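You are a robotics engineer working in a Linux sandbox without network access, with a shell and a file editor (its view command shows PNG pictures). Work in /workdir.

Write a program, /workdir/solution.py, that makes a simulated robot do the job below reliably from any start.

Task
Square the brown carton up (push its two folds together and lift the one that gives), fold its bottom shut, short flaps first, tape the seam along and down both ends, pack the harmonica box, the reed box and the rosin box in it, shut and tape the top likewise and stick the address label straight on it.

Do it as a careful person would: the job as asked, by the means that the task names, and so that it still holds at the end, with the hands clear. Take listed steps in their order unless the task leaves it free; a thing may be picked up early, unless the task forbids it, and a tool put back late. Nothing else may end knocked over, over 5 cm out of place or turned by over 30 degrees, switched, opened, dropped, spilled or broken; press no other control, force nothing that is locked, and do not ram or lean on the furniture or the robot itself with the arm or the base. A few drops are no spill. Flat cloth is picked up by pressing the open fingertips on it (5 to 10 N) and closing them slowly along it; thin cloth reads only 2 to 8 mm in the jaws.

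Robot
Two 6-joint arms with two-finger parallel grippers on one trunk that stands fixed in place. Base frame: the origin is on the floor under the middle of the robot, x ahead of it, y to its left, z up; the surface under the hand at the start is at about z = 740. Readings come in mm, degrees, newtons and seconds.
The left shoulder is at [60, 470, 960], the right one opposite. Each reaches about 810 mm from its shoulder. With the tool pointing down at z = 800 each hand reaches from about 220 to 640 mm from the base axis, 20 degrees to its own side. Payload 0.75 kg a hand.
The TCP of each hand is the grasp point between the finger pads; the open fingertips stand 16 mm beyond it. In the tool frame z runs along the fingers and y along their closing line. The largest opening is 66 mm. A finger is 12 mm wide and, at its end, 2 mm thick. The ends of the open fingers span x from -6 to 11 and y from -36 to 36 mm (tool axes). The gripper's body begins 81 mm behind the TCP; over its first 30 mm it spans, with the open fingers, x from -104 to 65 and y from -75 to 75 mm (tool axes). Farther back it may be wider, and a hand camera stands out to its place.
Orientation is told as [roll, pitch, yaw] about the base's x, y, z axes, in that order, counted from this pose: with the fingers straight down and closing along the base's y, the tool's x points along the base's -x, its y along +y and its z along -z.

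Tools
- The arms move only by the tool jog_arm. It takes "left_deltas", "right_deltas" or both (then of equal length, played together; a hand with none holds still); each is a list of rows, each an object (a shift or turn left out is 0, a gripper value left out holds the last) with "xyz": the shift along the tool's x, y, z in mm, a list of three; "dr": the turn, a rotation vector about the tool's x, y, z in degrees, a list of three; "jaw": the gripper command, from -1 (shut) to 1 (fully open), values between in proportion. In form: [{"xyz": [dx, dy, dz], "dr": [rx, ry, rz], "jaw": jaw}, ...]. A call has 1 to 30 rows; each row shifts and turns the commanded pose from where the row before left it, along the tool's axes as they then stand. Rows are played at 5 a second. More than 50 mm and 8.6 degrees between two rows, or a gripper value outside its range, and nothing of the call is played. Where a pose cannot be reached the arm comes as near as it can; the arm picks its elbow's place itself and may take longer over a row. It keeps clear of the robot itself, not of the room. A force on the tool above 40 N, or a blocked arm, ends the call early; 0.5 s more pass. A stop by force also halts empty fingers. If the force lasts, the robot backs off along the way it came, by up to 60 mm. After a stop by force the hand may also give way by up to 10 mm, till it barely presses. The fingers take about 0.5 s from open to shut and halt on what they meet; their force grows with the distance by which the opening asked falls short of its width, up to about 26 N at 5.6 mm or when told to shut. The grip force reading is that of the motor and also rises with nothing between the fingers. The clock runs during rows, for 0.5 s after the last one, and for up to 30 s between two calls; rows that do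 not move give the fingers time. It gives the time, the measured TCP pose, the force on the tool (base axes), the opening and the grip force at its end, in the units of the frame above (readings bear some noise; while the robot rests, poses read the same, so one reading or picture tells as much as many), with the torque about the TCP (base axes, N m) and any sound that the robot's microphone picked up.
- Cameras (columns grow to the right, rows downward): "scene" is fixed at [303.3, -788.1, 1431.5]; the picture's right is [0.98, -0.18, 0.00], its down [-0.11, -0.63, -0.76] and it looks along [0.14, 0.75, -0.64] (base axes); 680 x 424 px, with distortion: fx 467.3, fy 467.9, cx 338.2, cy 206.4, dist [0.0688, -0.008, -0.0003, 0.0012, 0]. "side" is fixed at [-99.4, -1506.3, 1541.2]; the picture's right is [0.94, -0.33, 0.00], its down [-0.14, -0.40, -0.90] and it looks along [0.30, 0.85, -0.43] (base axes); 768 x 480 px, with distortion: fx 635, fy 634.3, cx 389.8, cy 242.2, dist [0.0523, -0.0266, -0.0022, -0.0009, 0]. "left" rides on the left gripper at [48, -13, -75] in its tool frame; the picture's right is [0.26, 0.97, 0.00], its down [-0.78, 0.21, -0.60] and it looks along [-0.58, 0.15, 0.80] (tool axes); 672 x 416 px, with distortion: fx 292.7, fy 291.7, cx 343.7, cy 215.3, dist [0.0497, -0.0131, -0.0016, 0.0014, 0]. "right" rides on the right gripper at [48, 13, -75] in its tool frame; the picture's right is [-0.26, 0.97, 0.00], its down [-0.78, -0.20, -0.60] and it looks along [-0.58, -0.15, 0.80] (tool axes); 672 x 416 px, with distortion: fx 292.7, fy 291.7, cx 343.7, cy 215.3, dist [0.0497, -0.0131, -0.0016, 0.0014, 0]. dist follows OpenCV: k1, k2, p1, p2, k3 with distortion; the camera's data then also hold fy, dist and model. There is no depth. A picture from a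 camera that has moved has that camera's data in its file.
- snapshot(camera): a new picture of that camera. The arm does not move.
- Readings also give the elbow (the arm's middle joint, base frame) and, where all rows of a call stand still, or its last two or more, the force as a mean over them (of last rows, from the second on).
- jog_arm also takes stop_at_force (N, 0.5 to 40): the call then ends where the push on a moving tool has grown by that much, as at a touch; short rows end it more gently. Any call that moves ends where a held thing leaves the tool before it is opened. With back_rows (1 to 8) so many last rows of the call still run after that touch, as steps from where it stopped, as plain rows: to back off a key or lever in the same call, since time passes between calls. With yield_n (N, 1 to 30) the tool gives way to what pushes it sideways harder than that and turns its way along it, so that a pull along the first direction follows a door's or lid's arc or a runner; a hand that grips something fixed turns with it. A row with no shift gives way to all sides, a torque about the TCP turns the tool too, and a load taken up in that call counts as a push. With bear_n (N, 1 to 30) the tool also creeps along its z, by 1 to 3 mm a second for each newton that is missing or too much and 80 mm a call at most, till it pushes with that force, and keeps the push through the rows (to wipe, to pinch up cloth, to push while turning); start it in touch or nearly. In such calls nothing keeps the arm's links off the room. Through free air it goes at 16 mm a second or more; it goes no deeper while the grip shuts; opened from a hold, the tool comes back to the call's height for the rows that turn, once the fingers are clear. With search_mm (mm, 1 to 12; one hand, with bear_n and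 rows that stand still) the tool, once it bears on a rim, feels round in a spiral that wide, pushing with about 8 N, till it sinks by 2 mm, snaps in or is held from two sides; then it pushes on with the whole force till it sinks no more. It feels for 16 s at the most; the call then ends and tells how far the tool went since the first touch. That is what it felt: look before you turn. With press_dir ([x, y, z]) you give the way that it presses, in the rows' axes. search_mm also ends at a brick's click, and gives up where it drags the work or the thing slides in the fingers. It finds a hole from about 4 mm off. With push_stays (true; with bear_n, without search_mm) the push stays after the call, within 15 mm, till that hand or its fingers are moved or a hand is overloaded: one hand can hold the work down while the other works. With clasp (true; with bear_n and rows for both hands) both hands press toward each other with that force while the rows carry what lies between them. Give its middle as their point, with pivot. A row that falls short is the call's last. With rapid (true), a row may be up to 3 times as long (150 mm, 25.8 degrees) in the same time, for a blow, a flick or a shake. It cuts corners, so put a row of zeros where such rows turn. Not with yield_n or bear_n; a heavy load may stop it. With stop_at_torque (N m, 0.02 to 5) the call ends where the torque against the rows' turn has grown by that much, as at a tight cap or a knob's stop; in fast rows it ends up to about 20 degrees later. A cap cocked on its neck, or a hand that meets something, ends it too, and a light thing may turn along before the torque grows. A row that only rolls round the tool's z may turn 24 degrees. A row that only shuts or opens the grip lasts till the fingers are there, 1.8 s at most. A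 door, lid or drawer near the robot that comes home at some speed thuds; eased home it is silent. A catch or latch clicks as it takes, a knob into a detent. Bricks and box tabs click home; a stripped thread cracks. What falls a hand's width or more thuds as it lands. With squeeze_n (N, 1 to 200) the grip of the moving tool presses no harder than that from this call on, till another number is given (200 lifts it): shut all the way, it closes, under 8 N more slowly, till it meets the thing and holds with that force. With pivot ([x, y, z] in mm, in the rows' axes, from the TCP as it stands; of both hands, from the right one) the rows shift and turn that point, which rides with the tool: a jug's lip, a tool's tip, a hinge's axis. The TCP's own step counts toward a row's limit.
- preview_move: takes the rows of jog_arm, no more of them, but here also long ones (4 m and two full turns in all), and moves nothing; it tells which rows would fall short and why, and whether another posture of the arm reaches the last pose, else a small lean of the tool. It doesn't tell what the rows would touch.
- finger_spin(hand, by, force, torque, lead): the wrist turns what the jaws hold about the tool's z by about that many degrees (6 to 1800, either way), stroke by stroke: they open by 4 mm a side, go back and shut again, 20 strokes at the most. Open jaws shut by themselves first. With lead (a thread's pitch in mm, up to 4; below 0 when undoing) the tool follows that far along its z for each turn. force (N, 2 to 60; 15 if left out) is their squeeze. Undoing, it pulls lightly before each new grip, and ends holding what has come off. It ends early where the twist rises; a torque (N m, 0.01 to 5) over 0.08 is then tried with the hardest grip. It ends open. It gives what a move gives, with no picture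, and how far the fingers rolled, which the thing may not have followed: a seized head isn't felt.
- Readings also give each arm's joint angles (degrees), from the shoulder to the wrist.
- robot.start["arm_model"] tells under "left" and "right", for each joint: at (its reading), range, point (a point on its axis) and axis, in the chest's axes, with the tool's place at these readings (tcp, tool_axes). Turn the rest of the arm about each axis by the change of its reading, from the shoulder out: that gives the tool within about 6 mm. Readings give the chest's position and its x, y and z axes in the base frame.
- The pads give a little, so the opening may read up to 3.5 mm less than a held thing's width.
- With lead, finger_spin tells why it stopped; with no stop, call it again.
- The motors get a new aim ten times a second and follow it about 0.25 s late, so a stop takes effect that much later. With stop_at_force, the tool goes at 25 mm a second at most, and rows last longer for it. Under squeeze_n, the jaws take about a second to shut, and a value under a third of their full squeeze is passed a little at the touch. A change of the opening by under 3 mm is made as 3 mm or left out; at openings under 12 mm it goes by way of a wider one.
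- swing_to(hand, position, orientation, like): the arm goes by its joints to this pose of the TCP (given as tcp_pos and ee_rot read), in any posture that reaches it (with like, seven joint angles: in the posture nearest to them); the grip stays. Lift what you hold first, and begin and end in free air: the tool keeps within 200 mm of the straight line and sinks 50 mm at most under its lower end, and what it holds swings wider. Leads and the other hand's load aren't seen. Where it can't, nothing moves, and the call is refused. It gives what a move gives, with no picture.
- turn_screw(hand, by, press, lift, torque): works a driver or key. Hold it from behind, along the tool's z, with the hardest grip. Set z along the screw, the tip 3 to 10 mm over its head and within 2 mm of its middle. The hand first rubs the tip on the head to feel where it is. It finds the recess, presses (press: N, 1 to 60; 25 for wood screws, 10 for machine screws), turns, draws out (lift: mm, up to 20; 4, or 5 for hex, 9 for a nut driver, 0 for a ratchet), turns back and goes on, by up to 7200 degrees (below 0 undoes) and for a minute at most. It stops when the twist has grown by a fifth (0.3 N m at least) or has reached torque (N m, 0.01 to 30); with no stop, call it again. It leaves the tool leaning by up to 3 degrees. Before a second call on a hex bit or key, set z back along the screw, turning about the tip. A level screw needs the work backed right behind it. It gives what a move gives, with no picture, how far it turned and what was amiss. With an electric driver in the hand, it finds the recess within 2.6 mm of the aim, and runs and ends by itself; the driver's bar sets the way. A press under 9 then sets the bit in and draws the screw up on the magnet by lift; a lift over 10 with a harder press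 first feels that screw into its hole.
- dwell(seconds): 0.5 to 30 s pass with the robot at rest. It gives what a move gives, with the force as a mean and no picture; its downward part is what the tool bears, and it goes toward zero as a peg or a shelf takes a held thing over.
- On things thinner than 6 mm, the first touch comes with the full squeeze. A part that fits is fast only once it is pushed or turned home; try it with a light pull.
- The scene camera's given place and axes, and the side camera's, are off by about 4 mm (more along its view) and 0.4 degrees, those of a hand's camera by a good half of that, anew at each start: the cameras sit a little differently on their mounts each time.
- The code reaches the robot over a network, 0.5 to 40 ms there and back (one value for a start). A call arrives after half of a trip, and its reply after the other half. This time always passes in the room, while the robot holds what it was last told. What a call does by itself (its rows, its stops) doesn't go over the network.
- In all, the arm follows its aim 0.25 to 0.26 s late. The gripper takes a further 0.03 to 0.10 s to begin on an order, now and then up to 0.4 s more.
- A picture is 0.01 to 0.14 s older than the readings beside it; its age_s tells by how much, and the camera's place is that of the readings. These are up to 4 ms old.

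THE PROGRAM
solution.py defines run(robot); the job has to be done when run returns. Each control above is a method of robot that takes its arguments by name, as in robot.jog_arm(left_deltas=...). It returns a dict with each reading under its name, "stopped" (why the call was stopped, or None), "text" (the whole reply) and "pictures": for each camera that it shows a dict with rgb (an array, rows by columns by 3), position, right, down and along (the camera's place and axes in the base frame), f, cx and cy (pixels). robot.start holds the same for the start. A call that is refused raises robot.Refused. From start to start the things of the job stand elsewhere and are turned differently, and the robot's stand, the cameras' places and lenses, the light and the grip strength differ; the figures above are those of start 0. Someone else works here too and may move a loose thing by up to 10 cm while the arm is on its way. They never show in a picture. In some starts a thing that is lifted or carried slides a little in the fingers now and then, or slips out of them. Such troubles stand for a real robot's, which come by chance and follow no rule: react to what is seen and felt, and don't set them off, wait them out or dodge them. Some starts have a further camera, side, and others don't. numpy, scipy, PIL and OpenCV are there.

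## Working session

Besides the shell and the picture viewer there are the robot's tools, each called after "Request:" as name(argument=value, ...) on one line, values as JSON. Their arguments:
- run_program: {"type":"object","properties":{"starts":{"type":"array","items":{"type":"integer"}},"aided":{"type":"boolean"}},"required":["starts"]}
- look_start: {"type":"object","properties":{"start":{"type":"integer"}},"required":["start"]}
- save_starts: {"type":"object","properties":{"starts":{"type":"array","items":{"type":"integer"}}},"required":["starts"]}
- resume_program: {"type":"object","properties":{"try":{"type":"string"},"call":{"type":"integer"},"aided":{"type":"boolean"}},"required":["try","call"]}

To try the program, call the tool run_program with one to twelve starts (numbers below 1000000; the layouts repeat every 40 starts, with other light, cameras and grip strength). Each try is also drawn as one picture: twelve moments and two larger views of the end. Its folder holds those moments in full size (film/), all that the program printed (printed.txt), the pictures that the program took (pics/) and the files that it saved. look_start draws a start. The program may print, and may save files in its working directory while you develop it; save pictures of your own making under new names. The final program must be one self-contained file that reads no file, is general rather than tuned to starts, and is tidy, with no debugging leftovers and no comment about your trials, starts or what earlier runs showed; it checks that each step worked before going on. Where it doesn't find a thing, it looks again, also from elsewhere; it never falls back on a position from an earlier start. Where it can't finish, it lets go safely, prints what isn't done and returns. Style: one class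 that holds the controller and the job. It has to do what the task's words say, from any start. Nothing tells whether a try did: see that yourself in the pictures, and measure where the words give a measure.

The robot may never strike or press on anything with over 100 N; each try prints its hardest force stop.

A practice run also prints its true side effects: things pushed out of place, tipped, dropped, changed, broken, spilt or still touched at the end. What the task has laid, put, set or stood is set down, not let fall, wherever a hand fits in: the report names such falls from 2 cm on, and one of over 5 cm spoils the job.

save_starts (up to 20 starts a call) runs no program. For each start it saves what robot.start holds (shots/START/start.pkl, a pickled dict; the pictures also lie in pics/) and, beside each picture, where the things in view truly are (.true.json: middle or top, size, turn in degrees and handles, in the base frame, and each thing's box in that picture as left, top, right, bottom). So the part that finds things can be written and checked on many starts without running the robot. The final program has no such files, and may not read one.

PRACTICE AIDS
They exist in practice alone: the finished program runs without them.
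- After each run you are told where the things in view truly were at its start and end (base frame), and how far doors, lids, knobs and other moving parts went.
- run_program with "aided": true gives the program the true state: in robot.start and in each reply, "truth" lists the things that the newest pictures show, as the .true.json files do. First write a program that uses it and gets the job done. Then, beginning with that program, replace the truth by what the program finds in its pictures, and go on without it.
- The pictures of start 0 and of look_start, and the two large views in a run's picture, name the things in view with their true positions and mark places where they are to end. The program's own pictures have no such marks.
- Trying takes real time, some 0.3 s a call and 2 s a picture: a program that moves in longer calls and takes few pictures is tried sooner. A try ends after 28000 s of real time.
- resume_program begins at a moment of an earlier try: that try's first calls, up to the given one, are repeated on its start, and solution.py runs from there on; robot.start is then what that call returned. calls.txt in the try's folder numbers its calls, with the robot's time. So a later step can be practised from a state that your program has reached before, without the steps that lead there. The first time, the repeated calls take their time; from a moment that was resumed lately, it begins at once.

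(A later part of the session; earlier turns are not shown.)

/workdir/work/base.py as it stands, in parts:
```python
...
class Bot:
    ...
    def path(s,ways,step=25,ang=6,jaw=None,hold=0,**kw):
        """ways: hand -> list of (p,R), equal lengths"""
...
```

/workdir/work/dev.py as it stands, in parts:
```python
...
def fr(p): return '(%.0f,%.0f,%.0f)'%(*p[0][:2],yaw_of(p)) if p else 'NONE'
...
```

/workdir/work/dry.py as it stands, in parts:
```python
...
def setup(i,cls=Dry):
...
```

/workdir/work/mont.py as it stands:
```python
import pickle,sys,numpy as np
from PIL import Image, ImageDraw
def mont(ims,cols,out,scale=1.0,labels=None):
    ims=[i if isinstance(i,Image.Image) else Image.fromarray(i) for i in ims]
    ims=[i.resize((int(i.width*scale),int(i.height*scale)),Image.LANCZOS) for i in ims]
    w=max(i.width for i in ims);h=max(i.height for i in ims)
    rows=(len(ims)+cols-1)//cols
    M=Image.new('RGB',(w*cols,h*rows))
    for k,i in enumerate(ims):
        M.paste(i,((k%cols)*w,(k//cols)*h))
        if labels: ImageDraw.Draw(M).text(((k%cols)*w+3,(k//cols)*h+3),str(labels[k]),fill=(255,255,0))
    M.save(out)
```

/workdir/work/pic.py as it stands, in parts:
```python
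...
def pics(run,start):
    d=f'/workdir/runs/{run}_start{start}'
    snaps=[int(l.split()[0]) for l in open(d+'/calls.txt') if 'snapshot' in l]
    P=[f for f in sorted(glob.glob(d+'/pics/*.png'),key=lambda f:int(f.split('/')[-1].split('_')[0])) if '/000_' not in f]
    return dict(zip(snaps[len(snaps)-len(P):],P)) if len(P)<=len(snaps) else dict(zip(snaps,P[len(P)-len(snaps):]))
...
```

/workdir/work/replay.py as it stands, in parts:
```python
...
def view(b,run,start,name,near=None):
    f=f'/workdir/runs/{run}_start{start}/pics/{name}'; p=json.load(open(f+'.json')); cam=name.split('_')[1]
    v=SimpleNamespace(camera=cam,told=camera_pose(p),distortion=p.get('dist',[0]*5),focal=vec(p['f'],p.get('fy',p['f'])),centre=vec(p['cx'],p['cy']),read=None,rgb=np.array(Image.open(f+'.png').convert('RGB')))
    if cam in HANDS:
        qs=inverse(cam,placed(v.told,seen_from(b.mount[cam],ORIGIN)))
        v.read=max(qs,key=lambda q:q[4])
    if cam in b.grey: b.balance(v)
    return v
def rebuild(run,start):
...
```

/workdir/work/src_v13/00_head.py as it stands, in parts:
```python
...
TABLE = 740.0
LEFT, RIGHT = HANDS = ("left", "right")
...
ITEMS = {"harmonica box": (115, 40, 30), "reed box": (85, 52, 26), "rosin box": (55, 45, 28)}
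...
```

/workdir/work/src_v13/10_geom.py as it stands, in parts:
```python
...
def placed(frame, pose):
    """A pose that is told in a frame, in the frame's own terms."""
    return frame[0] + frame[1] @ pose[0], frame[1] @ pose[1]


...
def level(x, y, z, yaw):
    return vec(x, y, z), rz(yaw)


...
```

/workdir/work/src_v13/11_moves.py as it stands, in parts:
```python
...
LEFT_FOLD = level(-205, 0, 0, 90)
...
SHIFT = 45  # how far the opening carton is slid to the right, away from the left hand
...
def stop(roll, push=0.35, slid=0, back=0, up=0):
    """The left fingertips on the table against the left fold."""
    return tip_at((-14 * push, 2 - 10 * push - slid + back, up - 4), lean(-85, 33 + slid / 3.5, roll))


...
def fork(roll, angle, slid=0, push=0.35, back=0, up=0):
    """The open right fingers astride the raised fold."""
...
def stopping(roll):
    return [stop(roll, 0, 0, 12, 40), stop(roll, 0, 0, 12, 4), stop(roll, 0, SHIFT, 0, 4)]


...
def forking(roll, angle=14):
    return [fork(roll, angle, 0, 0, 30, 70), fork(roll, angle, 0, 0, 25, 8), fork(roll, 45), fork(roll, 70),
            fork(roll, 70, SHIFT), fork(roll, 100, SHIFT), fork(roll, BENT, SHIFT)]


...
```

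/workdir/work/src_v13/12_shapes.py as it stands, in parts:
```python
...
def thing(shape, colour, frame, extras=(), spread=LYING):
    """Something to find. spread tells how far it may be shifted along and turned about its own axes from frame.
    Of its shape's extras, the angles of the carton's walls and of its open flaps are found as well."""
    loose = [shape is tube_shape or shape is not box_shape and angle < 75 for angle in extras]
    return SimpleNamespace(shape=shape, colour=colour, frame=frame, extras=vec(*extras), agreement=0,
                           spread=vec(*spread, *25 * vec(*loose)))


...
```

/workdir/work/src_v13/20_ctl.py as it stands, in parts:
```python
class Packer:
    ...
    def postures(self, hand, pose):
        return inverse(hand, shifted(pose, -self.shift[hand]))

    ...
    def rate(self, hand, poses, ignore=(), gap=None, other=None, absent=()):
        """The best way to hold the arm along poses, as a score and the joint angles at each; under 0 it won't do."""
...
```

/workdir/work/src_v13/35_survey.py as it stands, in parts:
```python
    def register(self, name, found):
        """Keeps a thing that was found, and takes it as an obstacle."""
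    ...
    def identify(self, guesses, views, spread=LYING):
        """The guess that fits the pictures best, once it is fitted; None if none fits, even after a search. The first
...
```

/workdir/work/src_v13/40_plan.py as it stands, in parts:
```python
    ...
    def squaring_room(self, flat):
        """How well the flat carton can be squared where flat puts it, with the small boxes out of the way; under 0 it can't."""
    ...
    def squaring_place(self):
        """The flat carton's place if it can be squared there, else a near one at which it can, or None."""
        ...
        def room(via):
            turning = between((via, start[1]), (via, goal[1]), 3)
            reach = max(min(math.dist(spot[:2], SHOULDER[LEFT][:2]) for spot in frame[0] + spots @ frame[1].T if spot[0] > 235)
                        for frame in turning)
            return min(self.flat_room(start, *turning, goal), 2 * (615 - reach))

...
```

View /workdir/runs/083_start205/film.png

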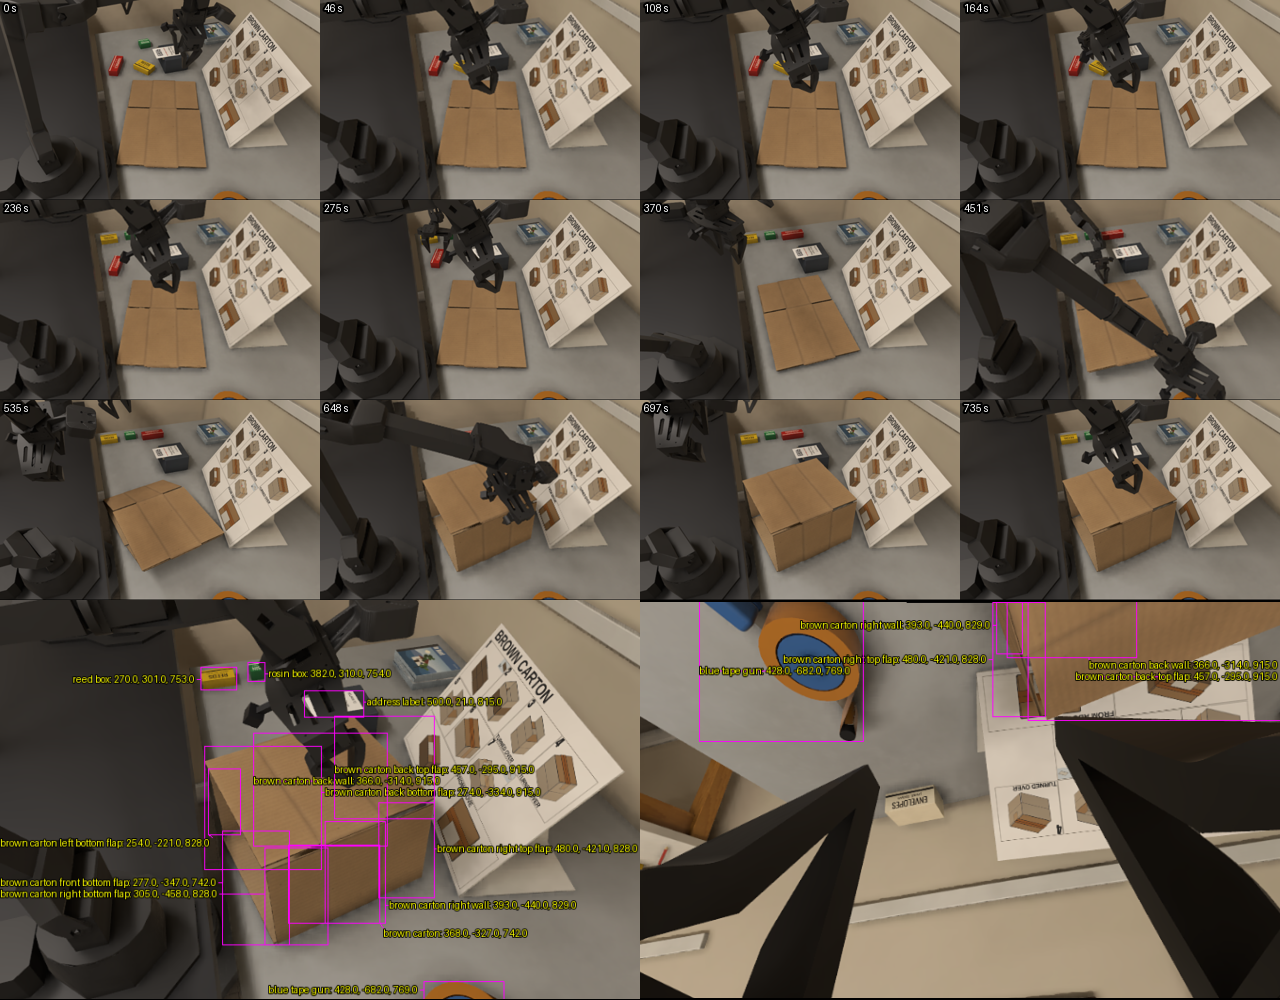

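```bash
cd /workdir && awk '$2>300' runs/083_start205/calls.txt | awk '{printf "%s:%s:%s ", $1,$2,substr($4,1,3)}' | fold -w 200; echo; ls runs/083_start205/pics | grep png | awk -F_ '$1>130' | tr '\n' ' '; cat work/case.py; cat work/pic.py
```

```text
149:311.1:jog 150:312.6:jog 151:315.8:jog 152:315.9:sna 153:315.9:sna 154:318.2:jog 155:320.1:jog 156:321.0:jog 157:322.0:jog 158:322.9:jog 159:324.9:jog 160:326.4:jog 161:330.2:jog 162:330.2:sna 163:
334.9:jog 164:335.0:sna 165:335.1:sna 166:335.1:sna 167:337.0:jog 168:340.6:jog 169:347.2:jog 170:347.9:jog 171:348.0:sna 172:348.0:sna 173:350.3:jog 174:355.2:jog 175:357.0:jog 176:358.3:jog 177:359.
3:jog 178:361.4:jog 179:362.9:jog 180:365.2:jog 181:365.2:sna 182:370.4:jog 183:370.4:sna 184:370.5:sna 185:370.6:sna 186:377.1:jog 187:378.6:jog 188:382.6:jog 189:382.6:sna 190:382.7:sna 191:385.0:jo
g 192:387.3:jog 193:388.4:jog 194:390.6:jog 195:392.1:jog 196:396.6:jog 197:396.6:sna 198:401.2:jog 199:401.3:sna 200:401.4:sna 201:401.4:sna 202:403.6:jog 203:410.2:jog 204:411.3:jog 205:418.0:jog 20
6:419.0:jog 207:420.2:swi 208:424.3:jog 209:424.4:sna 210:424.4:sna 211:427.9:jog 212:427.9:sna 213:428.0:sna 214:429.3:jog 215:435.8:jog 216:436.8:jog 217:440.5:jog 218:443.2:jog 219:444.8:jog 220:45
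0.2:jog 221:451.4:swi 222:455.8:jog 223:457.1:jog 224:463.6:jog 225:464.4:jog 226:466.5:jog 227:468.3:jog 228:469.2:jog 229:469.9:jog 230:470.7:jog 231:473.2:jog 232:474.6:jog 233:476.7:jog 234:478.2:
jog 235:484.6:jog 236:484.7:sna 237:488.3:jog 238:488.3:sna 239:488.4:sna 240:488.5:sna 241:490.3:jog 242:494.8:jog 243:497.4:jog 244:498.9:jog 245:504.3:jog 246:505.6:jog 247:510.7:jog 248:512.9:jog 
249:514.6:jog 250:515.5:jog 251:516.3:jog 252:517.0:jog 253:519.6:jog 254:520.7:jog 255:522.9:jog 256:524.4:jog 257:530.9:jog 258:530.9:sna 259:535.3:jog 260:535.4:sna 261:535.4:sna 262:535.5:sna 263:
537.2:jog 264:543.9:jog 265:546.4:jog 266:547.9:jog 267:553.7:jog 268:555.1:jog 269:560.2:jog 270:562.4:jog 271:564.1:jog 272:565.0:jog 273:565.8:jog 274:566.5:jog 275:569.5:jog 276:576.0:jog 277:577.
2:jog 278:580.9:jog 279:611.4:dwe 280:642.0:dwe 281:647.7:jog 282:649.2:jog 283:653.9:jog 284:653.9:sna 285:659.1:jog 286:659.2:sna 287:659.3:sna 288:659.3:sna 289:661.8:jog 290:664.1:jog 291:665.5:jo
g 292:667.7:jog 293:669.0:jog 294:670.4:jog 295:670.5:sna 296:672.3:jog 297:672.3:sna 298:672.4:sna 299:672.5:sna 300:674.2:jog 301:676.5:jog 302:677.8:jog 303:680.0:jog 304:681.1:jog 305:682.5:jog 30
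6:682.5:sna 307:684.4:jog 308:684.4:sna 309:684.5:sna 310:684.5:sna 311:686.2:jog 312:688.6:jog 313:689.9:jog 314:692.1:jog 315:693.4:jog 316:694.8:jog 317:694.8:sna 318:696.9:jog 319:696.9:sna 320:69
7.0:sna 321:697.0:sna 322:698.8:jog 323:701.1:jog 324:702.4:jog 325:704.6:jog 326:705.9:jog 327:707.4:jog 328:707.4:sna 329:709.3:jog 330:709.3:sna 331:709.4:sna 332:709.4:sna 333:711.1:jog 334:713.5:
jog 335:714.8:jog 336:716.9:jog 337:718.3:jog 338:719.7:jog 339:719.7:sna 340:721.5:jog 341:721.6:sna 342:721.6:sna 343:721.7:sna 344:724.2:jog 345:726.4:jog 346:730.6:jog 347:735.0:jog 
131_left.png 132_scene.png 133_side.png 137_left.png 139_right.png 140_scene.png 141_side.png 143_left.png 144_scene.png 145_side.png 150_left.png 151_scene.png 152_side.png 154_left.png 155_scene.png 156_side.png 176_scene.png 177_side.png 186_left.png 189_right.png 190_scene.png 191_side.png 196_scene.png 197_side.png 206_left.png 209_right.png 210_scene.png 211_side.png 215_scene.png 216_side.png 223_left.png 225_right.png 226_scene.png 227_side.png 236_scene.png 237_side.png 239_scene.png 240_side.png 265_left.png 267_right.png 268_scene.png 269_side.png 288_left.png 290_right.png 291_scene.png 292_side.png 317_left.png 319_right.png 320_scene.png 321_side.png 328_left.png 330_right.png 331_scene.png 332_side.png 339_left.png 341_right.png 342_scene.png 343_side.png 350_left.png 352_right.png 353_scene.png 354_side.png 361_left.png 363_right.png 364_scene.png 365_side.png 372_left.png 374_right.png 375_scene.png 376_side.png from dry import *
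from mont import mont
from PIL import Image
def load(run,start,k):
    d=f'/workdir/runs/{run}_start{start}'; c=pickle.load(open(d+'/case%03d.pkl'%k,'rb')); b=Packer(FakeRobot(start%40)); b.__dict__.update(c['cal']); V=[]
    for v in c['views']:
        v=SimpleNamespace(**v)
        snaps=[int(l.split()[0]) for l in open(d+'/calls.txt') if 'snapshot' in l]; pics=[f for f in sorted(glob.glob(d+'/pics/*.png'),key=lambda f:int(f.split('/')[-1].split('_')[0])) if '/000_' not in f]
        k0=min(range(len(snaps)),key=lambda k:abs(snaps[k]-v.n))-(len(snaps)-len(pics))
        for f in [pics[k] for k in sorted(range(len(pics)),key=lambda k:abs(k-k0)) if v.camera in pics[k]]:
            v.rgb=np.array(Image.open(f).convert('RGB'))
            if not hasattr(v,'sum') or v.sum==int(v.rgb.sum()): break
        b.balance(v); V.append(v)
    G=[]
    for g in c['guesses']:
        G.append(thing(globals()[g['shape']],g['colour'],g['frame'],g['extras'],*([c['spread']] if 'spread' in c else [])))
    return b,V,G,c
def draw(b,V,scale=1,cols=2,out='/workdir/work/c1.png',crop=0,like=None):
    matches,_,(solids,eyes)=b.debug; ims=[]
    for k in range(len(V)):
        im=V[k].balanced*150 if not like else np.dstack([likeness(V[k],like)*200]*3)
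        im=cv2.resize(np.clip(im,0,255).astype(np.uint8),None,fx=2,fy=2); 
        im[cv2.resize(V[k].hidden,None,fx=2,fy=2)>0,2]+=40
        for s in solids:
            i,j,sh=outline(s,eyes[k],4/V[k].focal[0]); C=np.vstack(s)
            if len(i):
                for u in project(V[k],eyes[k],C[i]+sh*(C[j]-C[i])): cv2.circle(im,tuple(np.clip(2*u+.5,-99,9999).round().astype(int).tolist()),0,(0,255,0),-1)
        for t,v,i,j,sh,px,o in matches:
            if v==k:
                for u in px: cv2.circle(im,tuple((2*u+.5).round().astype(int).tolist()),1,(255,0,255),-1)
        if crop:
            u=np.clip(2*project(V[k],eyes[k],np.vstack(solids[0]).mean(0)[None])[0],crop,np.array(im.shape[1::-1])-crop).astype(int); im=im[u[1]-crop:u[1]+crop,u[0]-crop:u[0]+crop]
        ims.append(im)
    mont(ims,cols,out,scale/2)
if __name__=='__main__':
    b,V,G,c=load(sys.argv[1],int(sys.argv[2]),int(sys.argv[3])); g=G[0]; tf=true_frame(c['truth'],c['name'],g); print(fr(g.frame),g.extras,tf and (fr(tf[0]),tf[1]))
    b.fit([g],V); print(fr(g.frame),g.extras,g.agreement); draw(b,V,float(sys.argv[4]),len(V) if len(V)<4 else 2,crop=int(sys.argv[5]))
import sys,glob,os;sys.path.insert(0,'/workdir/work')
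from mont import *
def pics(run,start):
    d=f'/workdir/runs/{run}_start{start}'
    snaps=[int(l.split()[0]) for l in open(d+'/calls.txt') if 'snapshot' in l]
    P=[f for f in sorted(glob.glob(d+'/pics/*.png'),key=lambda f:int(f.split('/')[-1].split('_')[0])) if '/000_' not in f]
    return dict(zip(snaps[len(snaps)-len(P):],P)) if len(P)<=len(snaps) else dict(zip(snaps,P[len(P)-len(snaps):]))
def get(run,start,n,cam):
    P=pics(run,start); return P[max(k for k in P if k<=n and cam in os.path.basename(P[k]))]
if __name__=='__main__':
    # pic.py cols scale crop|- run:start:call:cam ...
    I=[];N=[]
    for a in sys.argv[4:]:
        run,start,ns,cam=a.split(':')[:4]
        for n in ns.split(','):
            i=Image.open(get(run,start,int(n),cam)).convert('RGB'); crop=(a.split(':')+[sys.argv[3]])[4]
            I.append(i if crop=='-' else i.crop([int(v) for v in crop.split(',')])); N.append(f'{start}:{n}')
    mont(I,int(sys.argv[1]),'/workdir/work/c1.png',float(sys.argv[2]),N)
```

```bash
cd /workdir/work && cat > t205.py <<'E'
from replay import *
b=rebuild('083',205)
print({k:fr(v.frame) for k,v in b.things.items()}, b.edge)
for names,shape,ex,guess in ((('186_left','189_right','190_scene','191_side'),flat_shape,(),(380,-200,-95)),(('206_left','209_right','210_scene','211_side'),flat_shape,(),(380,-200,-80)),(('223_left','225_right','226_scene','227_side'),flat_shape,(),(380,-200,-80)),(('239_scene','240_side'),flat_shape,(),(380,-200,-80)),(('265_left','267_right','268_scene','269_side'),tube_shape,(20,),(380,-240,-80)),(('288_left','290_right','291_scene','292_side'),tube_shape,(20,),(380,-260,-80)),(('317_left','319_right','320_scene','321_side'),tube_shape,(90,),(368,-327,-78))):
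    V=[view(b,'083',205,n) for n in names]
    g=b.identify([thing(shape,'brown',level(*guess[:2],TABLE,guess[2]),ex)],V)
    print(names[0], g and (fr(g.frame),g.extras,round(g.agreement,2)))
E
python3 t205.py 2>&1 | cut -c1-400; sed -n 1,80p dry.py
```

```text
True
{'carton': '(392,-282,-108)', 'harmonica box': '(272,60,-113)', 'reed box': '(393,18,129)', 'rosin box': '(438,208,-176)', 'gun': '(423,-682,16)', 'label': '(498,20,-0)'} 220.0
186_left ('(392,-265,-107)', array([], dtype=float64), np.float64(0.82))
206_left ('(391,-269,-90)', array([], dtype=float64), np.float64(0.81))
223_left ('(368,-296,-90)', array([], dtype=float64), np.float64(0.78))
239_scene ('(368,-296,-90)', array([], dtype=float64), np.float64(0.8))
265_left ('(342,-311,-88)', array([25.3]), np.float64(0.83))
288_left ('(362,-310,-78)', array([27.8]), np.float64(0.76))
317_left ('(383,-410,-78)', array([94.5]), np.float64(0.8))
import sys,os; os.makedirs('/tmp/dry%d'%os.getpid(),exist_ok=True); os.chdir('/tmp/dry%d'%os.getpid()); sys.path.insert(0,'/workdir/work')
from dev import *
L=pickle.load(open('/workdir/work/layouts.pkl','rb'))
def setup(i,cls=Dry):
    b=cls(FakeRobot(i)); b.notes=[]; l=L[i]; f='/workdir/work/surv_%d.pkl'%i
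    if os.path.exists(f):
        d=pickle.load(open(f,'rb')); l={**l,**d['frames']}; b.edge=d['edge']; b.room['clutter']=d['room']['clutter']
    else:
        b.edge=min(l['edge'],295)-3; b.room['clutter']=block((b.edge+440+200,-280,880),(400,480,280))
    b.end=max(l['left'],385); b.home=l['gun']
    b.register('carton',thing(flat_shape,'brown',level(*l['carton'][0][:2],TABLE,yaw_of(l['carton']))))
    b.register('gun',thing(gun_shape,'blue',l['gun'])); b.register('label',thing(label_shape,'white',l['label']))
    for n in ITEMS: b.register(n,small_box(n,l[n],ITEMS[n][2]))
    for h in HANDS: b.aimed[h]=REST.copy()
    b.rng=np.random.default_rng([NOISE,i])
    if NOISE: b.edge+=6*b.rng.integers(-1,2)
    b.call('x')
    return b
if __name__=='__main__':
  for i in eval(sys.argv[1]):
    t0=time.time(); b=setup(i)
    try: b.work(); r='OK'
    except Exception as e: r='FAIL at %s: %s'%(b.at,e)+('' if type(e) is Exception else traceback.format_exc()[-600:])
    sc=[int(n.split('score ')[1].split('.')[0]) for n in b.notes if 'score ' in n]
    print(i,r,'t=%.0f calls %d cpu %.0f'%(b.last['clock'],b.n,time.time()-t0),'min score',str(min(sc or [0])),flush=True)
    for k,n in enumerate(b.notes):
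        if n.startswith('TROUBLE'): print('   ',i,[m for m in b.notes[:k] if m.startswith('==')][-1][3:],'->',n[8:50])
    if len(sys.argv)>2: print('\n'.join(b.notes))
    elif r!='OK': print('\n'.join('     '+n[:230] for n in b.notes[-7:] if 'WHY' in n))
```

```bash
cd /workdir/work && cat > t205.py <<'E'
from replay import *
import dry
r=rebuild('083',205)
for x,y,yaw,shape,ex in ((368,-296,-90,flat_shape,()),(342,-311,-88,tube_shape,(25,)),(362,-310,-78,tube_shape,(28,))):
    b=dry.setup(5); b.edge=r.edge; b.room['clutter']=r.room['clutter']; b.shift=r.shift; b.offset=r.offset
    for n in ITEMS: b.room.pop(n)
    b.register('gun',r.things['gun']); b.register('label',r.things['label'])
    b.register('carton',thing(shape,'brown',level(x,y,TABLE,yaw),ex)); flat=b.things['carton'].frame
    print('room',b.squaring_room(flat), b.squaring_place() and fr(b.squaring_place()))
    fold=placed(flat,LEFT_FOLD)
    for roll in (90,-90):
        P=[placed(fold,p) for p in (*stopping(roll),stop(roll,0,SHIFT,0,10),stop(roll, 0, SHIFT, 30, 20), stop(roll, 0, SHIFT, 90, 70))]
        print(' L',roll,b.rate(LEFT,P[:3],('carton',))[0],[[q.round().astype(int).tolist() for q in b.postures(LEFT,p)] for p in P[3:]])
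        P=[placed(fold,p) for p in (fork(roll,87,SHIFT),fork(roll,92,SHIFT-10),fork(roll,100,SHIFT-10),fork(roll,100,SHIFT+10))]
        print(' R',roll,b.rate(RIGHT,[placed(fold,p) for p in forking(roll)],('carton',))[0],[[q.round().astype(int).tolist() for q in b.postures(RIGHT,p)] for p in P])
E
python3 t205.py 2>&1 | cut -c1-330
```

```text
room 4.833863736908711 (368,-296,-90)
 L 90 -2.6856682239227894 [[[56, 59, 64, 55, 25, -164], [56, 59, 64, -125, -25, 16]], [[54, 53, 74, 64, 24, -174], [54, 53, 74, -116, -24, 6]], [[50, 40, 91, -110, -26, -3]]]
 R 90 25 [[[9, -1, 123, 21, 57, -3]], [[13, 0, 123, 21, 56, 1]], [[17, 1, 122, 21, 54, 5]], [[13, 0, 123, 22, 55, 1]]]
 L -90 -16.218077221045974 [[[56, 59, 64, 55, 25, 17], [56, 59, 64, -125, -25, -163]], [[54, 53, 74, 63, 24, 6], [54, 53, 74, -117, -24, -174]], [[50, 40, 90, 69, 26, -3]]]
 R -90 12.382239946412597 [[[9, -2, 124, -159, -57, -3]], [[13, -1, 123, -159, -55, 1]], [[17, 0, 122, -159, -54, 5]], [[13, -1, 124, -158, -55, 1]]]
room -0.2742536588999229 (369,-298,-90)
 L 90 -23.588282733012363 [[[61, 58, 67, 54, 20, -158], [61, 58, 67, -126, -20, 22]], [[59, 52, 77, 66, 19, -172], [59, 52, 77, -114, -19, 8]], [[55, 38, 94, -106, -20, -3]]]
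 R 90 25 [[[7, -5, 128, 21, 57, -7], [7, -5, 128, -159, -57, 173]], [[11, -5, 128, 22, 56, -3]], [[15, -4, 127, 22, 54, 1]], [[11, -4, 128, 22, 55, -3]]]
 L -90 -23.588282733012278 [[[60, 58, 66, 54, 20, 22], [60, 58, 66, -126, -20, -158]], [[59, 52, 77, 65, 19, 8], [59, 52, 77, -115, -19, -172]], [[55, 38, 94, 74, 21, -3]]]
 R -90 11.423694060605158 [[[7, -6, 129, 21, 57, 173], [7, -6, 129, -159, -57, -7]], [[11, -5, 128, -158, -56, -3]], [[15, -4, 128, -158, -54, 1]], [[12, -5, 129, -158, -55, -3]]]
room -17.133076785893763 (369,-298,-90)
 L 90 -0.15076834375332737 [[[64, 56, 70, 37, 10, -133], [64, 56, 70, -143, -10, 47]], [[64, 50, 81, 62, 8, -159], [64, 50, 81, -118, -8, 21]], [[62, 35, 99, 88, 8, 174], [62, 35, 99, -92, -8, -6]]]
 R 90 25 [[[7, 2, 120, 20, 62, -16], [7, 2, 120, -160, -62, 164]], [[11, 2, 120, 21, 61, -12], [11, 2, 120, -159, -61, 168]], [[14, 2, 120, 21, 59, -9], [14, 2, 120, -159, -59, 171]], [[11, 2, 120, 21, 60, -12], [11, 2, 120, -159, -60, 168]]]
 L -90 -23.75226928667024 [[[64, 56, 70, 38, 11, 46], [64, 56, 70, -142, -11, -134]], [[63, 50, 81, 62, 8, 21], [63, 50, 81, -118, -8, -159]], [[61, 36, 99, 87, 9, -5]]]
 R -90 9.345027031243092 [[[6, 1, 120, 20, 62, 164], [6, 1, 120, -160, -62, -16]], [[11, 1, 121, 21, 60, 168], [11, 1, 121, -159, -60, -12]], [[14, 1, 121, 21, 59, 171], [14, 1, 121, -159, -59, -9]], [[11, 1, 121, 21, 60, 168], [11, 1, 121, -159, -60, -12]]]
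```

```bash
cd /workdir && cat work/src/58_pack.py; awk '$2>700 && $2<1100' runs/083_start209/calls.txt | awk '{printf "%s:%d:%s ", $1,$2,substr($4,1,1)}' | fold -w 200 | tail -12; echo; ls runs/083_start209/pics | grep png | awk -F_ '$1>420 && $1<560' | tr '\n' ' '
```

```text
    # ---- Moving the small boxes

    def plan_carry(self, name, frame, routes):
        """The best way to take a small box at frame and set it down along one of routes, lists of its poses; or None."""
        _, width, height = self.things[name].extras
        opening = min(OPENING, width + 16)
        for hand in HANDS:
            plans = []
            for tilt, roll in itertools.product((0, 12, -12, 22, -22, 40, -40), (0, 180)):
                grasp = tip_at((0, 0, 8 - height / 2), lean(0, tilt, roll))
                tool = placed(frame, grasp)
                first, path = self.rate(hand, [shifted(tool, 70 * frame[1][:, 2]), tool], (name,), opening)
                if first > 0:
                    fingers = self.balls(hand, path[1], opening)[:2 * len(FINGER)]
                    first = min(first, 2 * room_between(fingers, self.obstacles("table", name)) + 12)
                for route in routes if first > 0 else ():
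                    second, later = self.rate(hand, [placed(pose, grasp) for pose in route], (name,), width + 10)
                    if second > 0:
                        plans.append(SimpleNamespace(merit=min(first, second) + 0.05 * (first + second), hand=hand, grasp=grasp,
                                                     opening=opening, first=path[0], later=later[0], route=route))
            if plans:
                return max(plans, key=lambda plan: plan.merit)
        return None

    def draw_near(self, name, routes):
        """Drags a small box that no hand can take to a place at which one can."""
        box = self.things[name]
        start, (length, width, height) = box.frame, box.extras
        spots = [vec(x * (length / 2 - 9), y * (width / 2 - 9), height / 2) for x in (0, 1, -1) for y in (0, 1, -1)]
        obstacles = self.obstacles("table", name)
        least = min(room_between(footprint(box, start), obstacles), 5) - 2
        for by in sorted(itertools.product(range(-160, 161, 20), repeat=2), key=lambda by: math.hypot(*by))[1:]:
            goal = shifted(start, (*by, 0))
            if (goal[0][0] > self.edge + 25
                    and all(room_between(footprint(box, frame), obstacles) > least for frame in between(start, goal, 8))
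                    and all(self.plan_carry(name, frame, routes) for frame in between(start, goal, 4)[2:])
                    and self.drag_alone(name, goal, spots)):
                return
        raise RuntimeError(f"no hand finds a way to move the {name}")

    def carry(self, name, routes):
        """Takes a small box and sets it down along the best of routes, lists of its poses."""
        self.handled = name
        for _ in range(3):
            plan = self.plan_carry(name, self.things[name].frame, routes)
            if plan:
                break
            self.draw_near(name, routes)
        else:
            raise RuntimeError(f"the {name} doesn't come within reach")
        hand, (length, width, _) = plan.hand, self.things[name].extras
        self.note(name, hand, plan.grasp[1][:, 2], "score %.0f" % plan.merit)
        self.clear_for(hand)
        self.grip({hand: OPENING})
        self.travel(hand, plan.first)
        rise = 28 * self.things[name].frame[1][:, 2]
        self.go(hand, shifted(placed(self.confirm(name, hand), plan.grasp), rise))
        tool = placed(self.confirm(name, hand), plan.grasp)
        self.grip({hand: plan.opening})
        self.settle({hand: shifted(tool, rise)})
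        self.nudge(hand, -rise, step=8)
        self.grip({hand: 0}, squeeze_n=10)
        self.show("gripped")
        self.take(hand, name, width, plan.grasp, vec(*[(x * (length - width), 0, 0, width / 2) for x in (-0.5, 0, 0.5)]))
        self.go(hand, shifted(tool, 70 * UP), step=10)
        self.travel(hand, plan.later)
        self.set_down(hand, plan.route, width + 8)

    def check_grip(self, hand, name, width):
        if not max(width - 6, 0.6) < self.gap(hand) < width + 4:
            raise RuntimeError(f"the {name} isn't in the {hand} hand")

    def check_hold(self, hand):
        if self.gap(hand) < 12:
            raise RuntimeError(f"the {self.holds[hand]} has slipped from the {hand} hand")

    def take(self, hand, name, width, grasp, balls, weight=0):
        """Checks that a hand holds a thing, which is these balls in its own frame, and from now on counts it as its load."""
        self.check_grip(hand, name, width)
        inside = seen_from(grasp, ORIGIN)
        self.holds[hand], self.grasp[hand], self.load[hand] = name, grasp, carried(inside, balls)
        self.burden[hand] = weight, inside[0]
        del self.room[name]

    def set_down(self, hand, route, opening):
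        """Takes what a hand holds along route, a list of its poses, lets go of it and comes back the same way."""
        name = self.holds[hand]
        poses = [placed(pose, self.grasp[hand]) for pose in route]
        self.check_hold(hand)
        self.settle({hand: poses[0]})
        poses = [shifted(pose, self.goal(hand)[0] - poses[0][0]) for pose in poses]
        self.go(hand, *poses[1:-1], shifted(poses[-1], 10 * UP), step=12)
        self.go(hand, poses[-1], step=4)
        self.check_hold(hand)
        self.show("down")
        self.unload(hand)
        self.go(hand, poses[-1], hold=1)
        self.grip({hand: opening}, squeeze_n=200)
        self.register(name, moved(self.things[name], level(*route[-1][0], yaw_of(route[-1]))))
        self.handled = None
        self.go(hand, *poses[-2::-1], step=12)
        self.grip({hand: OPENING})

    def unload(self, hand):
        self.holds[hand], self.load[hand], self.burden[hand] = None, np.zeros((0, 4)), (0, np.zeros(3))

    def pack(self, name):
        """Sets a box into the carton: the two long ones side by side in its middle, the small one on them."""
        top = self.things["carton"].frame
        side = {"reed box": 1, "harmonica box": -1, "rosin box": 0}[name]
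        floor = -95 if side else max(self.things[other].extras[2] for other in ITEMS if other != name) - 96
        _, width, height = self.things[name].extras
        rest = floor + width / 2 * sin(15 * abs(side)) + height / 2 * cos(15 * side)
        steps = [(0, 135, 0), (0, 20, 0), (0, rest + 35, 0), (28, rest + 27, 15), (28, rest, 15)]
        self.room["carton"] = blocks(top, *[((s * (LENGTH - 2), 0, -8), (4, 2 * BREADTH, 188)) for s in (1, -1)],
                                     *[((0, s * (BREADTH - 2), -8), (2 * LENGTH, 4, 188)) for s in (1, -1)])
        self.carry(name, [[placed(top, (vec(0, y * side, z), rx(roll * side) @ rz(about))) for y, z, roll in steps]
                          for about in (0, 180)])
        self.register("carton", self.things["carton"])
        self.handled = name
        if not self.is_packed(name):
            raise RuntimeError(f"the {name} isn't in the carton")
        self.handled = None

    def is_packed(self, name):
        """Looks into the open carton, and tells whether a small box is in it."""
        top = self.things["carton"].frame
        self.clear_for(LEFT)
        view = self.look(LEFT, top[0] - 75 * UP, itertools.product((yaw_of(top), yaw_of(top) + 180), (0, 8), (350, 400)))
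        points = carried(top, lattice(range(-110, 111, 5), range(-75, 76, 5), (-65,)))[:, :3]
        shown = sample(likeness(view, ITEM_COLOURS[name]), project(view, self.eye(view), points)[None]) > 0.3
        self.note("inside", name, 25 * shown.sum())
        if 25 * shown.sum() < 700:
            return False
        self.room.pop(name, None)
        self.done.add(f"pack the {name}")
        return True
320:701:j 321:708:j 322:713:j 323:714:j 324:715:j 325:717:j 326:718:j 327:719:j 328:721:j 329:723:j 330:724:j 331:726:j 332:730:j 333:730:s 334:737:j 335:737:s 336:737:s 337:737:s 338:740:j 339:740:s 
340:745:j 341:745:s 342:747:j 343:750:j 344:755:j 345:755:s 346:755:s 347:757:j 348:763:j 349:764:j 350:765:j 351:766:j 352:769:j 353:770:j 354:773:j 355:773:s 356:776:j 357:776:s 358:776:s 359:776:s 
360:777:j 361:784:j 362:786:j 363:792:j 364:794:j 365:794:s 366:794:s 367:796:j 368:803:j 369:810:j 370:815:j 371:818:j 372:825:j 373:827:j 374:827:s 375:834:j 376:836:j 377:836:s 378:836:s 379:836:s 
380:841:j 381:842:j 382:848:j 383:850:j 384:850:s 385:850:s 386:850:s 387:852:j 388:852:s 389:852:s 390:852:s 391:856:j 392:858:j 393:863:j 394:863:s 395:866:j 396:866:s 397:867:s 398:867:s 399:870:j 
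400:872:j 401:872:s 402:878:j 403:878:s 404:878:s 405:878:s 406:890:j 407:890:s 408:890:s 409:890:s 410:908:j 411:912:j 412:912:s 413:912:s 414:912:s 415:927:j 416:929:j 417:936:j 418:938:j 419:938:s 
420:941:j 421:941:s 422:941:s 423:941:s 424:944:j 425:948:j 426:948:s 427:953:j 428:953:s 429:953:s 430:953:s 431:965:j 432:966:j 433:966:s 434:966:s 435:966:s 436:985:j 437:986:j 438:986:s 439:986:s 
440:986:s 441:1001:j 442:1003:j 443:1010:j 444:1011:j 445:1011:s 446:1015:j 447:1015:s 448:1015:s 449:1015:s 450:1018:j 451:1022:j 452:1022:s 453:1027:j 454:1027:s 455:1027:s 456:1027:s 457:1039:j 458
:1040:j 459:1040:s 460:1040:s 461:1040:s 462:1058:j 463:1060:j 464:1060:s 465:1060:s 466:1060:s 467:1075:j 468:1077:j 469:1084:j 470:1085:j 471:1085:s 472:1088:j 473:1088:s 474:1088:s 475:1089:s 476:1
091:j 477:1095:j 478:1095:s 
421_side.png 423_left.png 424_scene.png 425_side.png 429_left.png 431_right.png 432_scene.png 433_side.png 436_left.png 438_left.png 439_scene.png 440_side.png 442_left.png 443_scene.png 444_side.png 447_left.png 448_scene.png 449_side.png 454_left.png 456_right.png 457_scene.png 458_side.png 461_left.png 463_left.png 464_scene.png 465_side.png 468_left.png 469_scene.png 470_side.png 473_left.png 474_scene.png 475_side.png 480_left.png 482_right.png 483_scene.png 484_side.png 487_left.png 489_left.png 490_scene.png 491_side.png 494_left.png 495_scene.png 496_side.png 499_left.png 500_scene.png 501_side.png 506_left.png 508_right.png 509_scene.png 510_side.png 513_left.png 515_left.png 516_scene.png 517_side.png 520_left.png 521_scene.png 522_side.png 525_left.png 526_scene.png 527_side.png 532_left.png 534_right.png 535_scene.png 536_side.png 539_left.png 541_left.png 542_scene.png 543_side.png 546_left.png 547_scene.png 548_side.png 551_left.png 552_scene.png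 553_side.png 558_left.png 
```

```bash
cd /workdir/work && python3 pic.py 3 0.62 - 083:209:384,388,401,403,407,412:left 083:209:385,404:scene 083:209:405:side; python3 - <<'E'
import sys; sys.path.insert(0,'/workdir/work')
from pic import pics
P=pics('083',209); print({k:v.split('/')[-1] for k,v in P.items() if 380<k<416})
E
```

```text
{384: '419_left.png', 385: '420_scene.png', 386: '421_side.png', 388: '423_left.png', 389: '424_scene.png', 390: '425_side.png', 394: '429_left.png', 396: '431_right.png', 397: '432_scene.png', 398: '433_side.png', 401: '436_left.png', 403: '438_left.png', 404: '439_scene.png', 405: '440_side.png', 407: '442_left.png', 408: '443_scene.png', 409: '444_side.png', 412: '447_left.png', 413: '448_scene.png', 414: '449_side.png'}
```

View /workdir/work/c1.png

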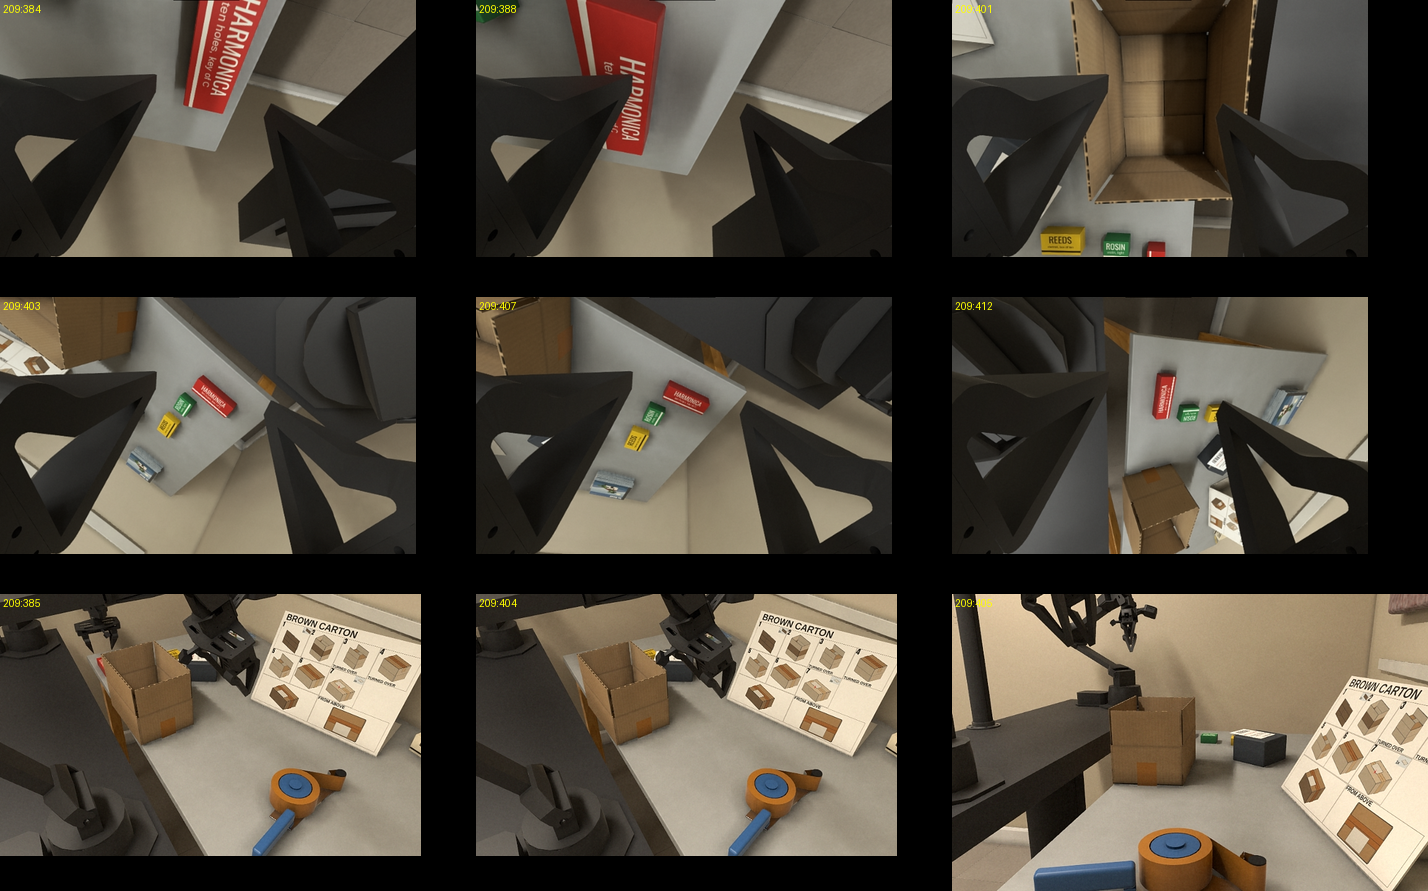

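```bash
cd /workdir/work; cat src/12_shapes.py; sed -n '/^def block/,$p' src/10_geom.py
```

```text
# ---- The shapes of things, as lists of convex solids in their own frames

def cuboid(xs, ys, zs):
    return np.array(list(itertools.product(xs, ys, zs)), float)


def drum(x, y, radius, zs):
    return np.array([(x + radius * cos(a), y + radius * sin(a), z) for a in range(0, 360, 15) for z in zs])


def panels(angle, upper, lower):
    """The walls and flaps of the standing carton about its middle, from its near wall round by the right one."""
    slant = 170 * vec(cos(angle), sin(angle), 0)
    corners = [vec(-120, -85, 0), vec(120, -85, 0), vec(120, -85, 0) + slant, vec(-120, -85, 0) + slant]
    solids = []
    for k, (length, half, direction) in enumerate(((240, WALL, 0), (170, 47, angle), (240, WALL, 180), (170, 47, angle + 180))):
        parts = [cuboid((0, length), (-3.5, 0), (-half, half))]
        for end, fold in ((1, upper[k]), (-1, lower[k])):
            flap = cuboid((3, length - 3), (-1.75, 1.75), (0, end * 86)) @ rx(-end * fold).T
            parts.append(flap + (0, -1.75, end * half))
        solids += [corners[k] + solid @ rz(direction).T for solid in parts]
    return solids


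def flat_shape():
    """What is seen of the flat carton from above, about the middle of its underside."""
    def plate(xs, ys):
        return np.array([(x, y, np.interp(x, (-205, -35), (7, 13))) for x in xs for y in ys])

    return ([plate((-205, -35), (-47, 47)), plate((-35, 205), (-WALL, WALL))]
            + [solid for s in (-1, 1)
               for solid in (plate((-202, -38), (47 * s, 133 * s)), plate((-32, 202), (WALL * s, 136.5 * s)),
                             cuboid((-202, -38), (125 * s, 136.5 * s), (3.5,)))])


def tube_shape(angle):
    return [solid @ rx(90).T + TUBE[0] for solid in panels(angle, (0,) * 4, (0,) * 4)]


def upturned_shape(near, right, far, left, shear=0):
    """The carton with its bottom up. Till its short flaps are folded, its walls may be out of square."""
    return [solid - (85 * sin(shear), 0, WALL) for solid in panels(90 - shear, (near, right, far, left), (0,) * 4)]


def upright_shape(*flaps):
    return [solid - WALL * UP for solid in panels(90, flaps, (90,) * 4)]


def box_shape(*size):
    return [cuboid(*[(0.4 - length / 2, length / 2 - 0.4) for length in size])]


def gun_shape():
    """The blue parts of the tape gun: its handle and the hub of its roll."""
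    return [cuboid((-153, -24), (-26.5, -6.5), (-14, 14)), drum(38, 9.5, 37, (24,))]


def overturned_shape():
    """The blue parts of the tape gun when it has fallen on its roll, so that its side plate hides most of the hub."""
    solids = cuboid((-153, -30), (6.5, 26.5), (-14, 14)), np.minimum(drum(38, -9.5, 36, (25,)), (99, -24, 99))
    return [solid @ ry(-4.3).T for solid in solids]


def label_shape():
    return [cuboid((-57, 57), (-38, 38), (0,))]


def thing(shape, colour, frame, extras=(), spread=LYING):
    """Something to find. spread tells how far it may be shifted along and turned about its own axes from frame.
    Of its shape's extras, the angles of the carton's walls and of its open flaps are found as well."""
    loose = [shape is tube_shape or shape is not box_shape and angle < 75 for angle in extras]
    return SimpleNamespace(shape=shape, colour=colour, frame=frame, extras=vec(*extras), agreement=0,
                           spread=vec(*spread, *25 * vec(*loose)))


def moved(known, frame, spread=LYING):
    return thing(known.shape, known.colour, frame, known.extras, spread)


def small_box(name, frame, height):
    """One of the small boxes on the table under frame, lying so that it has this height."""
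    size = [length for length in ITEMS[name] if length != height] + [height]
    return thing(box_shape, ITEM_COLOURS[name], level(*frame[0][:2], TABLE + height / 2, yaw_of(frame)), size)


def footprint(box, frame, margin=0):
    return carried(frame, rim_of(box.extras[0] / 2, box.extras[1] / 2 + margin, (0,)))


# ---- Pictures

def project(view, eye, points):
    """The pixels at which a camera sees points."""
    local = (points - eye[0]) @ eye[1]
    x, y = (local[:, :2] / np.maximum(local[:, 2:], 1)).T
    k1, k2, p1, p2, k3 = view.distortion
    square = np.minimum(x * x + y * y, 3)
    gain = 1 + square * (k1 + square * (k2 + square * k3))
    return view.centre + view.focal * np.column_stack([x * gain + 2 * p1 * x * y + p2 * (square + 2 * x * x),
                                                      y * gain + 2 * p2 * x * y + p1 * (square + 2 * y * y)])


def sample(image, pixels, beyond=0):
    """An image's values at an array of rows of pixels."""
    return cv2.remap(image, np.clip(pixels, -99, 9999).astype(np.float32), None, cv2.INTER_LINEAR, borderValue=(beyond,) * 3)


def likeness(view, colour):
    """An image that is about 1 where a picture has a colour, and 0 or less where it is grey or has another hue."""
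    if colour not in view.likeness:
        red, green, blue = cv2.split(view.balanced)
        if colour == "white":
            view.likeness[colour] = 2 * np.minimum(np.minimum(red, green), blue) - 2
        else:
            hue, strength = HUES[colour]
            along = (red - green) * cos(hue) + (green - blue) * sin(hue)
            across = cv2.blur((red - green) * sin(hue) - (green - blue) * cos(hue), (3, 3))
            view.likeness[colour] = np.maximum(along - 3 * np.maximum(np.abs(across) - 0.04 - 0.2 * along, 0), -0.03) / strength
            if colour in ITEM_COLOURS.values():  # the print on the small boxes is filled in
                view.likeness[colour] = cv2.morphologyEx(view.likeness[colour], cv2.MORPH_CLOSE, np.ones((9, 9)))
    return view.likeness[colour]


def outline(solids, eye, spacing):
    """Points on the outline of solids as eye sees them: for each two corners, and how far it lies from one to the other."""
    local = (np.vstack(solids) - eye[0]) @ eye[1]
    flat = local[:, :2] / np.maximum(local[:, 2:], 1)
    firsts = np.cumsum([0] + [len(solid) for solid in solids])
    rings = [a + cv2.convexHull(flat[a:b].astype(np.float32), returnPoints=False)[:, 0]
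             for a, b in zip(firsts, firsts[1:]) if local[a:b, 2].min() > 20]
    found = [(i, j, (k + 0.5) / count) for ring in rings for i, j in zip(ring, np.roll(ring, -1))
             for count in [min(round(np.linalg.norm(flat[j] - flat[i]) / spacing + 0.3), 20)] for k in range(count)]
    i, j, share = np.array(found).reshape(-1, 3).T
    i, j = i.astype(int), j.astype(int)
    seen = local[i] + share[:, None] * (local[j] - local[i])
    outward = (flat[j] - flat[i])[:, ::-1] * (1, -1)
    beside = seen[:, :2] / seen[:, 2:] + 0.25 * spacing * outward / np.linalg.norm(outward, axis=1, keepdims=True)
    free = np.ones(len(i), bool)
    for ring in rings:
        sides = flat[np.roll(ring, -1)] - flat[ring]
        free &= (((beside[:, None] - flat[ring]) * sides[:, ::-1] * (1, -1)).sum(axis=2) > 0).any(axis=1)
    return i[free], j[free], share[free, None]


def edges(view, colour, pixels, outward, reach):
    """For each pixel how far outward the colour ends most sharply, whether it does end, and whether it is in sight."""
    steps = np.arange(-reach - 2, reach + 2.1, 0.5)
    lines = pixels[:, None] + outward[:, None] * steps[:, None]
    values, hidden = sample(likeness(view, colour), lines), sample(view.hidden, lines, 1) > 0
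    barred = sample(0 * view.hidden, lines, 1) > 0 if colour == "white" or reach <= 3 else hidden
    values = np.minimum(values, 1.4)
    drop = (values[:, 1:-7] + values[:, 2:-6] + values[:, 3:-5] - values[:, 5:-3] - values[:, 6:-2] - values[:, 7:-1]) / 3
    clean = (values[:, 8:] < 0.55 * values[:, :-8]) & ~barred[:, 8:] & ~barred[:, :-8]
    best = np.clip(np.argmax(drop * clean * (1 - 0.4 * np.abs(steps[4:-4]) / reach), axis=1), 1, drop.shape[1] - 2)
    rows = np.arange(len(best))
    before, at, after = (drop[rows, best + k] for k in (-1, 0, 1))
    fine = np.clip(0.5 * (before - after) / np.minimum(before - 2 * at + after, -1e-6), -1, 1)
    away, found, middle = steps[4 + best] + 0.5 * fine, clean[rows, best] & (at > 0.12), len(steps) // 2
    return away, found, ~hidden[:, middle - 4:middle + 5].any(axis=1) | found & (np.abs(away) < 1.5)
def block(middle, size, yaw=0):
    """An obstacle, which is a list of upright boxes."""
    return [(vec(*middle), rz(yaw), vec(*size) / 2)]


def blocks(frame, *boxes):
    """An obstacle made of boxes (middle, size) that are told in a frame."""
    return [(frame[0] + frame[1] @ middle, frame[1], vec(*size) / 2) for middle, size in boxes]


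def room_between(balls, boxes):
    """The least distance between balls (x, y, z, radius) and boxes."""
    if not boxes:
        return math.inf
    middles, axes, halves = (np.array(parts) for parts in zip(*boxes))
    out = np.abs((balls[:, :3] - middles[:, None]) @ axes) - halves[:, None]
    return (np.linalg.norm(np.maximum(out, 0), axis=2) + np.minimum(out.max(axis=2), 0) - balls[:, 3]).min()


def carried(frame, balls):
    """Balls that are told in a frame, in the frame's own terms."""
    return np.column_stack([frame[0] + balls[:, :3] @ frame[1].T, balls[:, 3]])


def level(x, y, z, yaw):
    return vec(x, y, z), rz(yaw)


def yaw_of(frame):
    return heading(frame[1][:, 0])


def between(start, end, count):
    """So many frames from start to end, both included."""
    return [(start[0] + share * (end[0] - start[0]), start[1] @ turn(share * turn_between(start[1], end[1])))
            for share in np.linspace(0, 1, count)]


def apart(a, b):
    """How far two frames are from each other on the table, and by how much they are turned."""
    return vec(np.linalg.norm((a[0] - b[0])[:2]), abs(wrap(yaw_of(a) - yaw_of(b))))


def lattice(xs, ys, zs, radius=4):
    return np.array([(*p, radius) for p in itertools.product(xs, ys, zs)], float)


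def rim_of(length, breadth, heights):
    """Points round a rectangle of these half sizes, as balls."""
    xs, ys = (np.linspace(-half, half, int(half / 14) + 2) for half in (length, breadth))
    return np.vstack([lattice(xs, ys[[0, -1]], heights, 0), lattice(xs[[0, -1]], ys, heights, 0)])


# The gripper as balls (x, y, z, radius) in the tool frame.
GRIPPER = np.vstack([
    lattice((-16, 16), np.linspace(-72, 72, 7), (-77, -96)), lattice((-113, -88, -64), (-20, 20), (-97, -134)),
    lattice((48, 62), (-28, 0, 28), (-74, -89)),
    lattice((-8,), (0,), (-112,), 34), lattice((0,), (0,), (-145, -175, -205), 37)])
FINGER = np.array([(2, 1, 10, 6), (2, 5, -6, 11), (2, 11, -26, 17)], float)
KNUCKLE = np.vstack([lattice((-20, 2, 23), (20,), (-47,), 7), lattice((-13, 13), (20,), (-63,), 7)])
```

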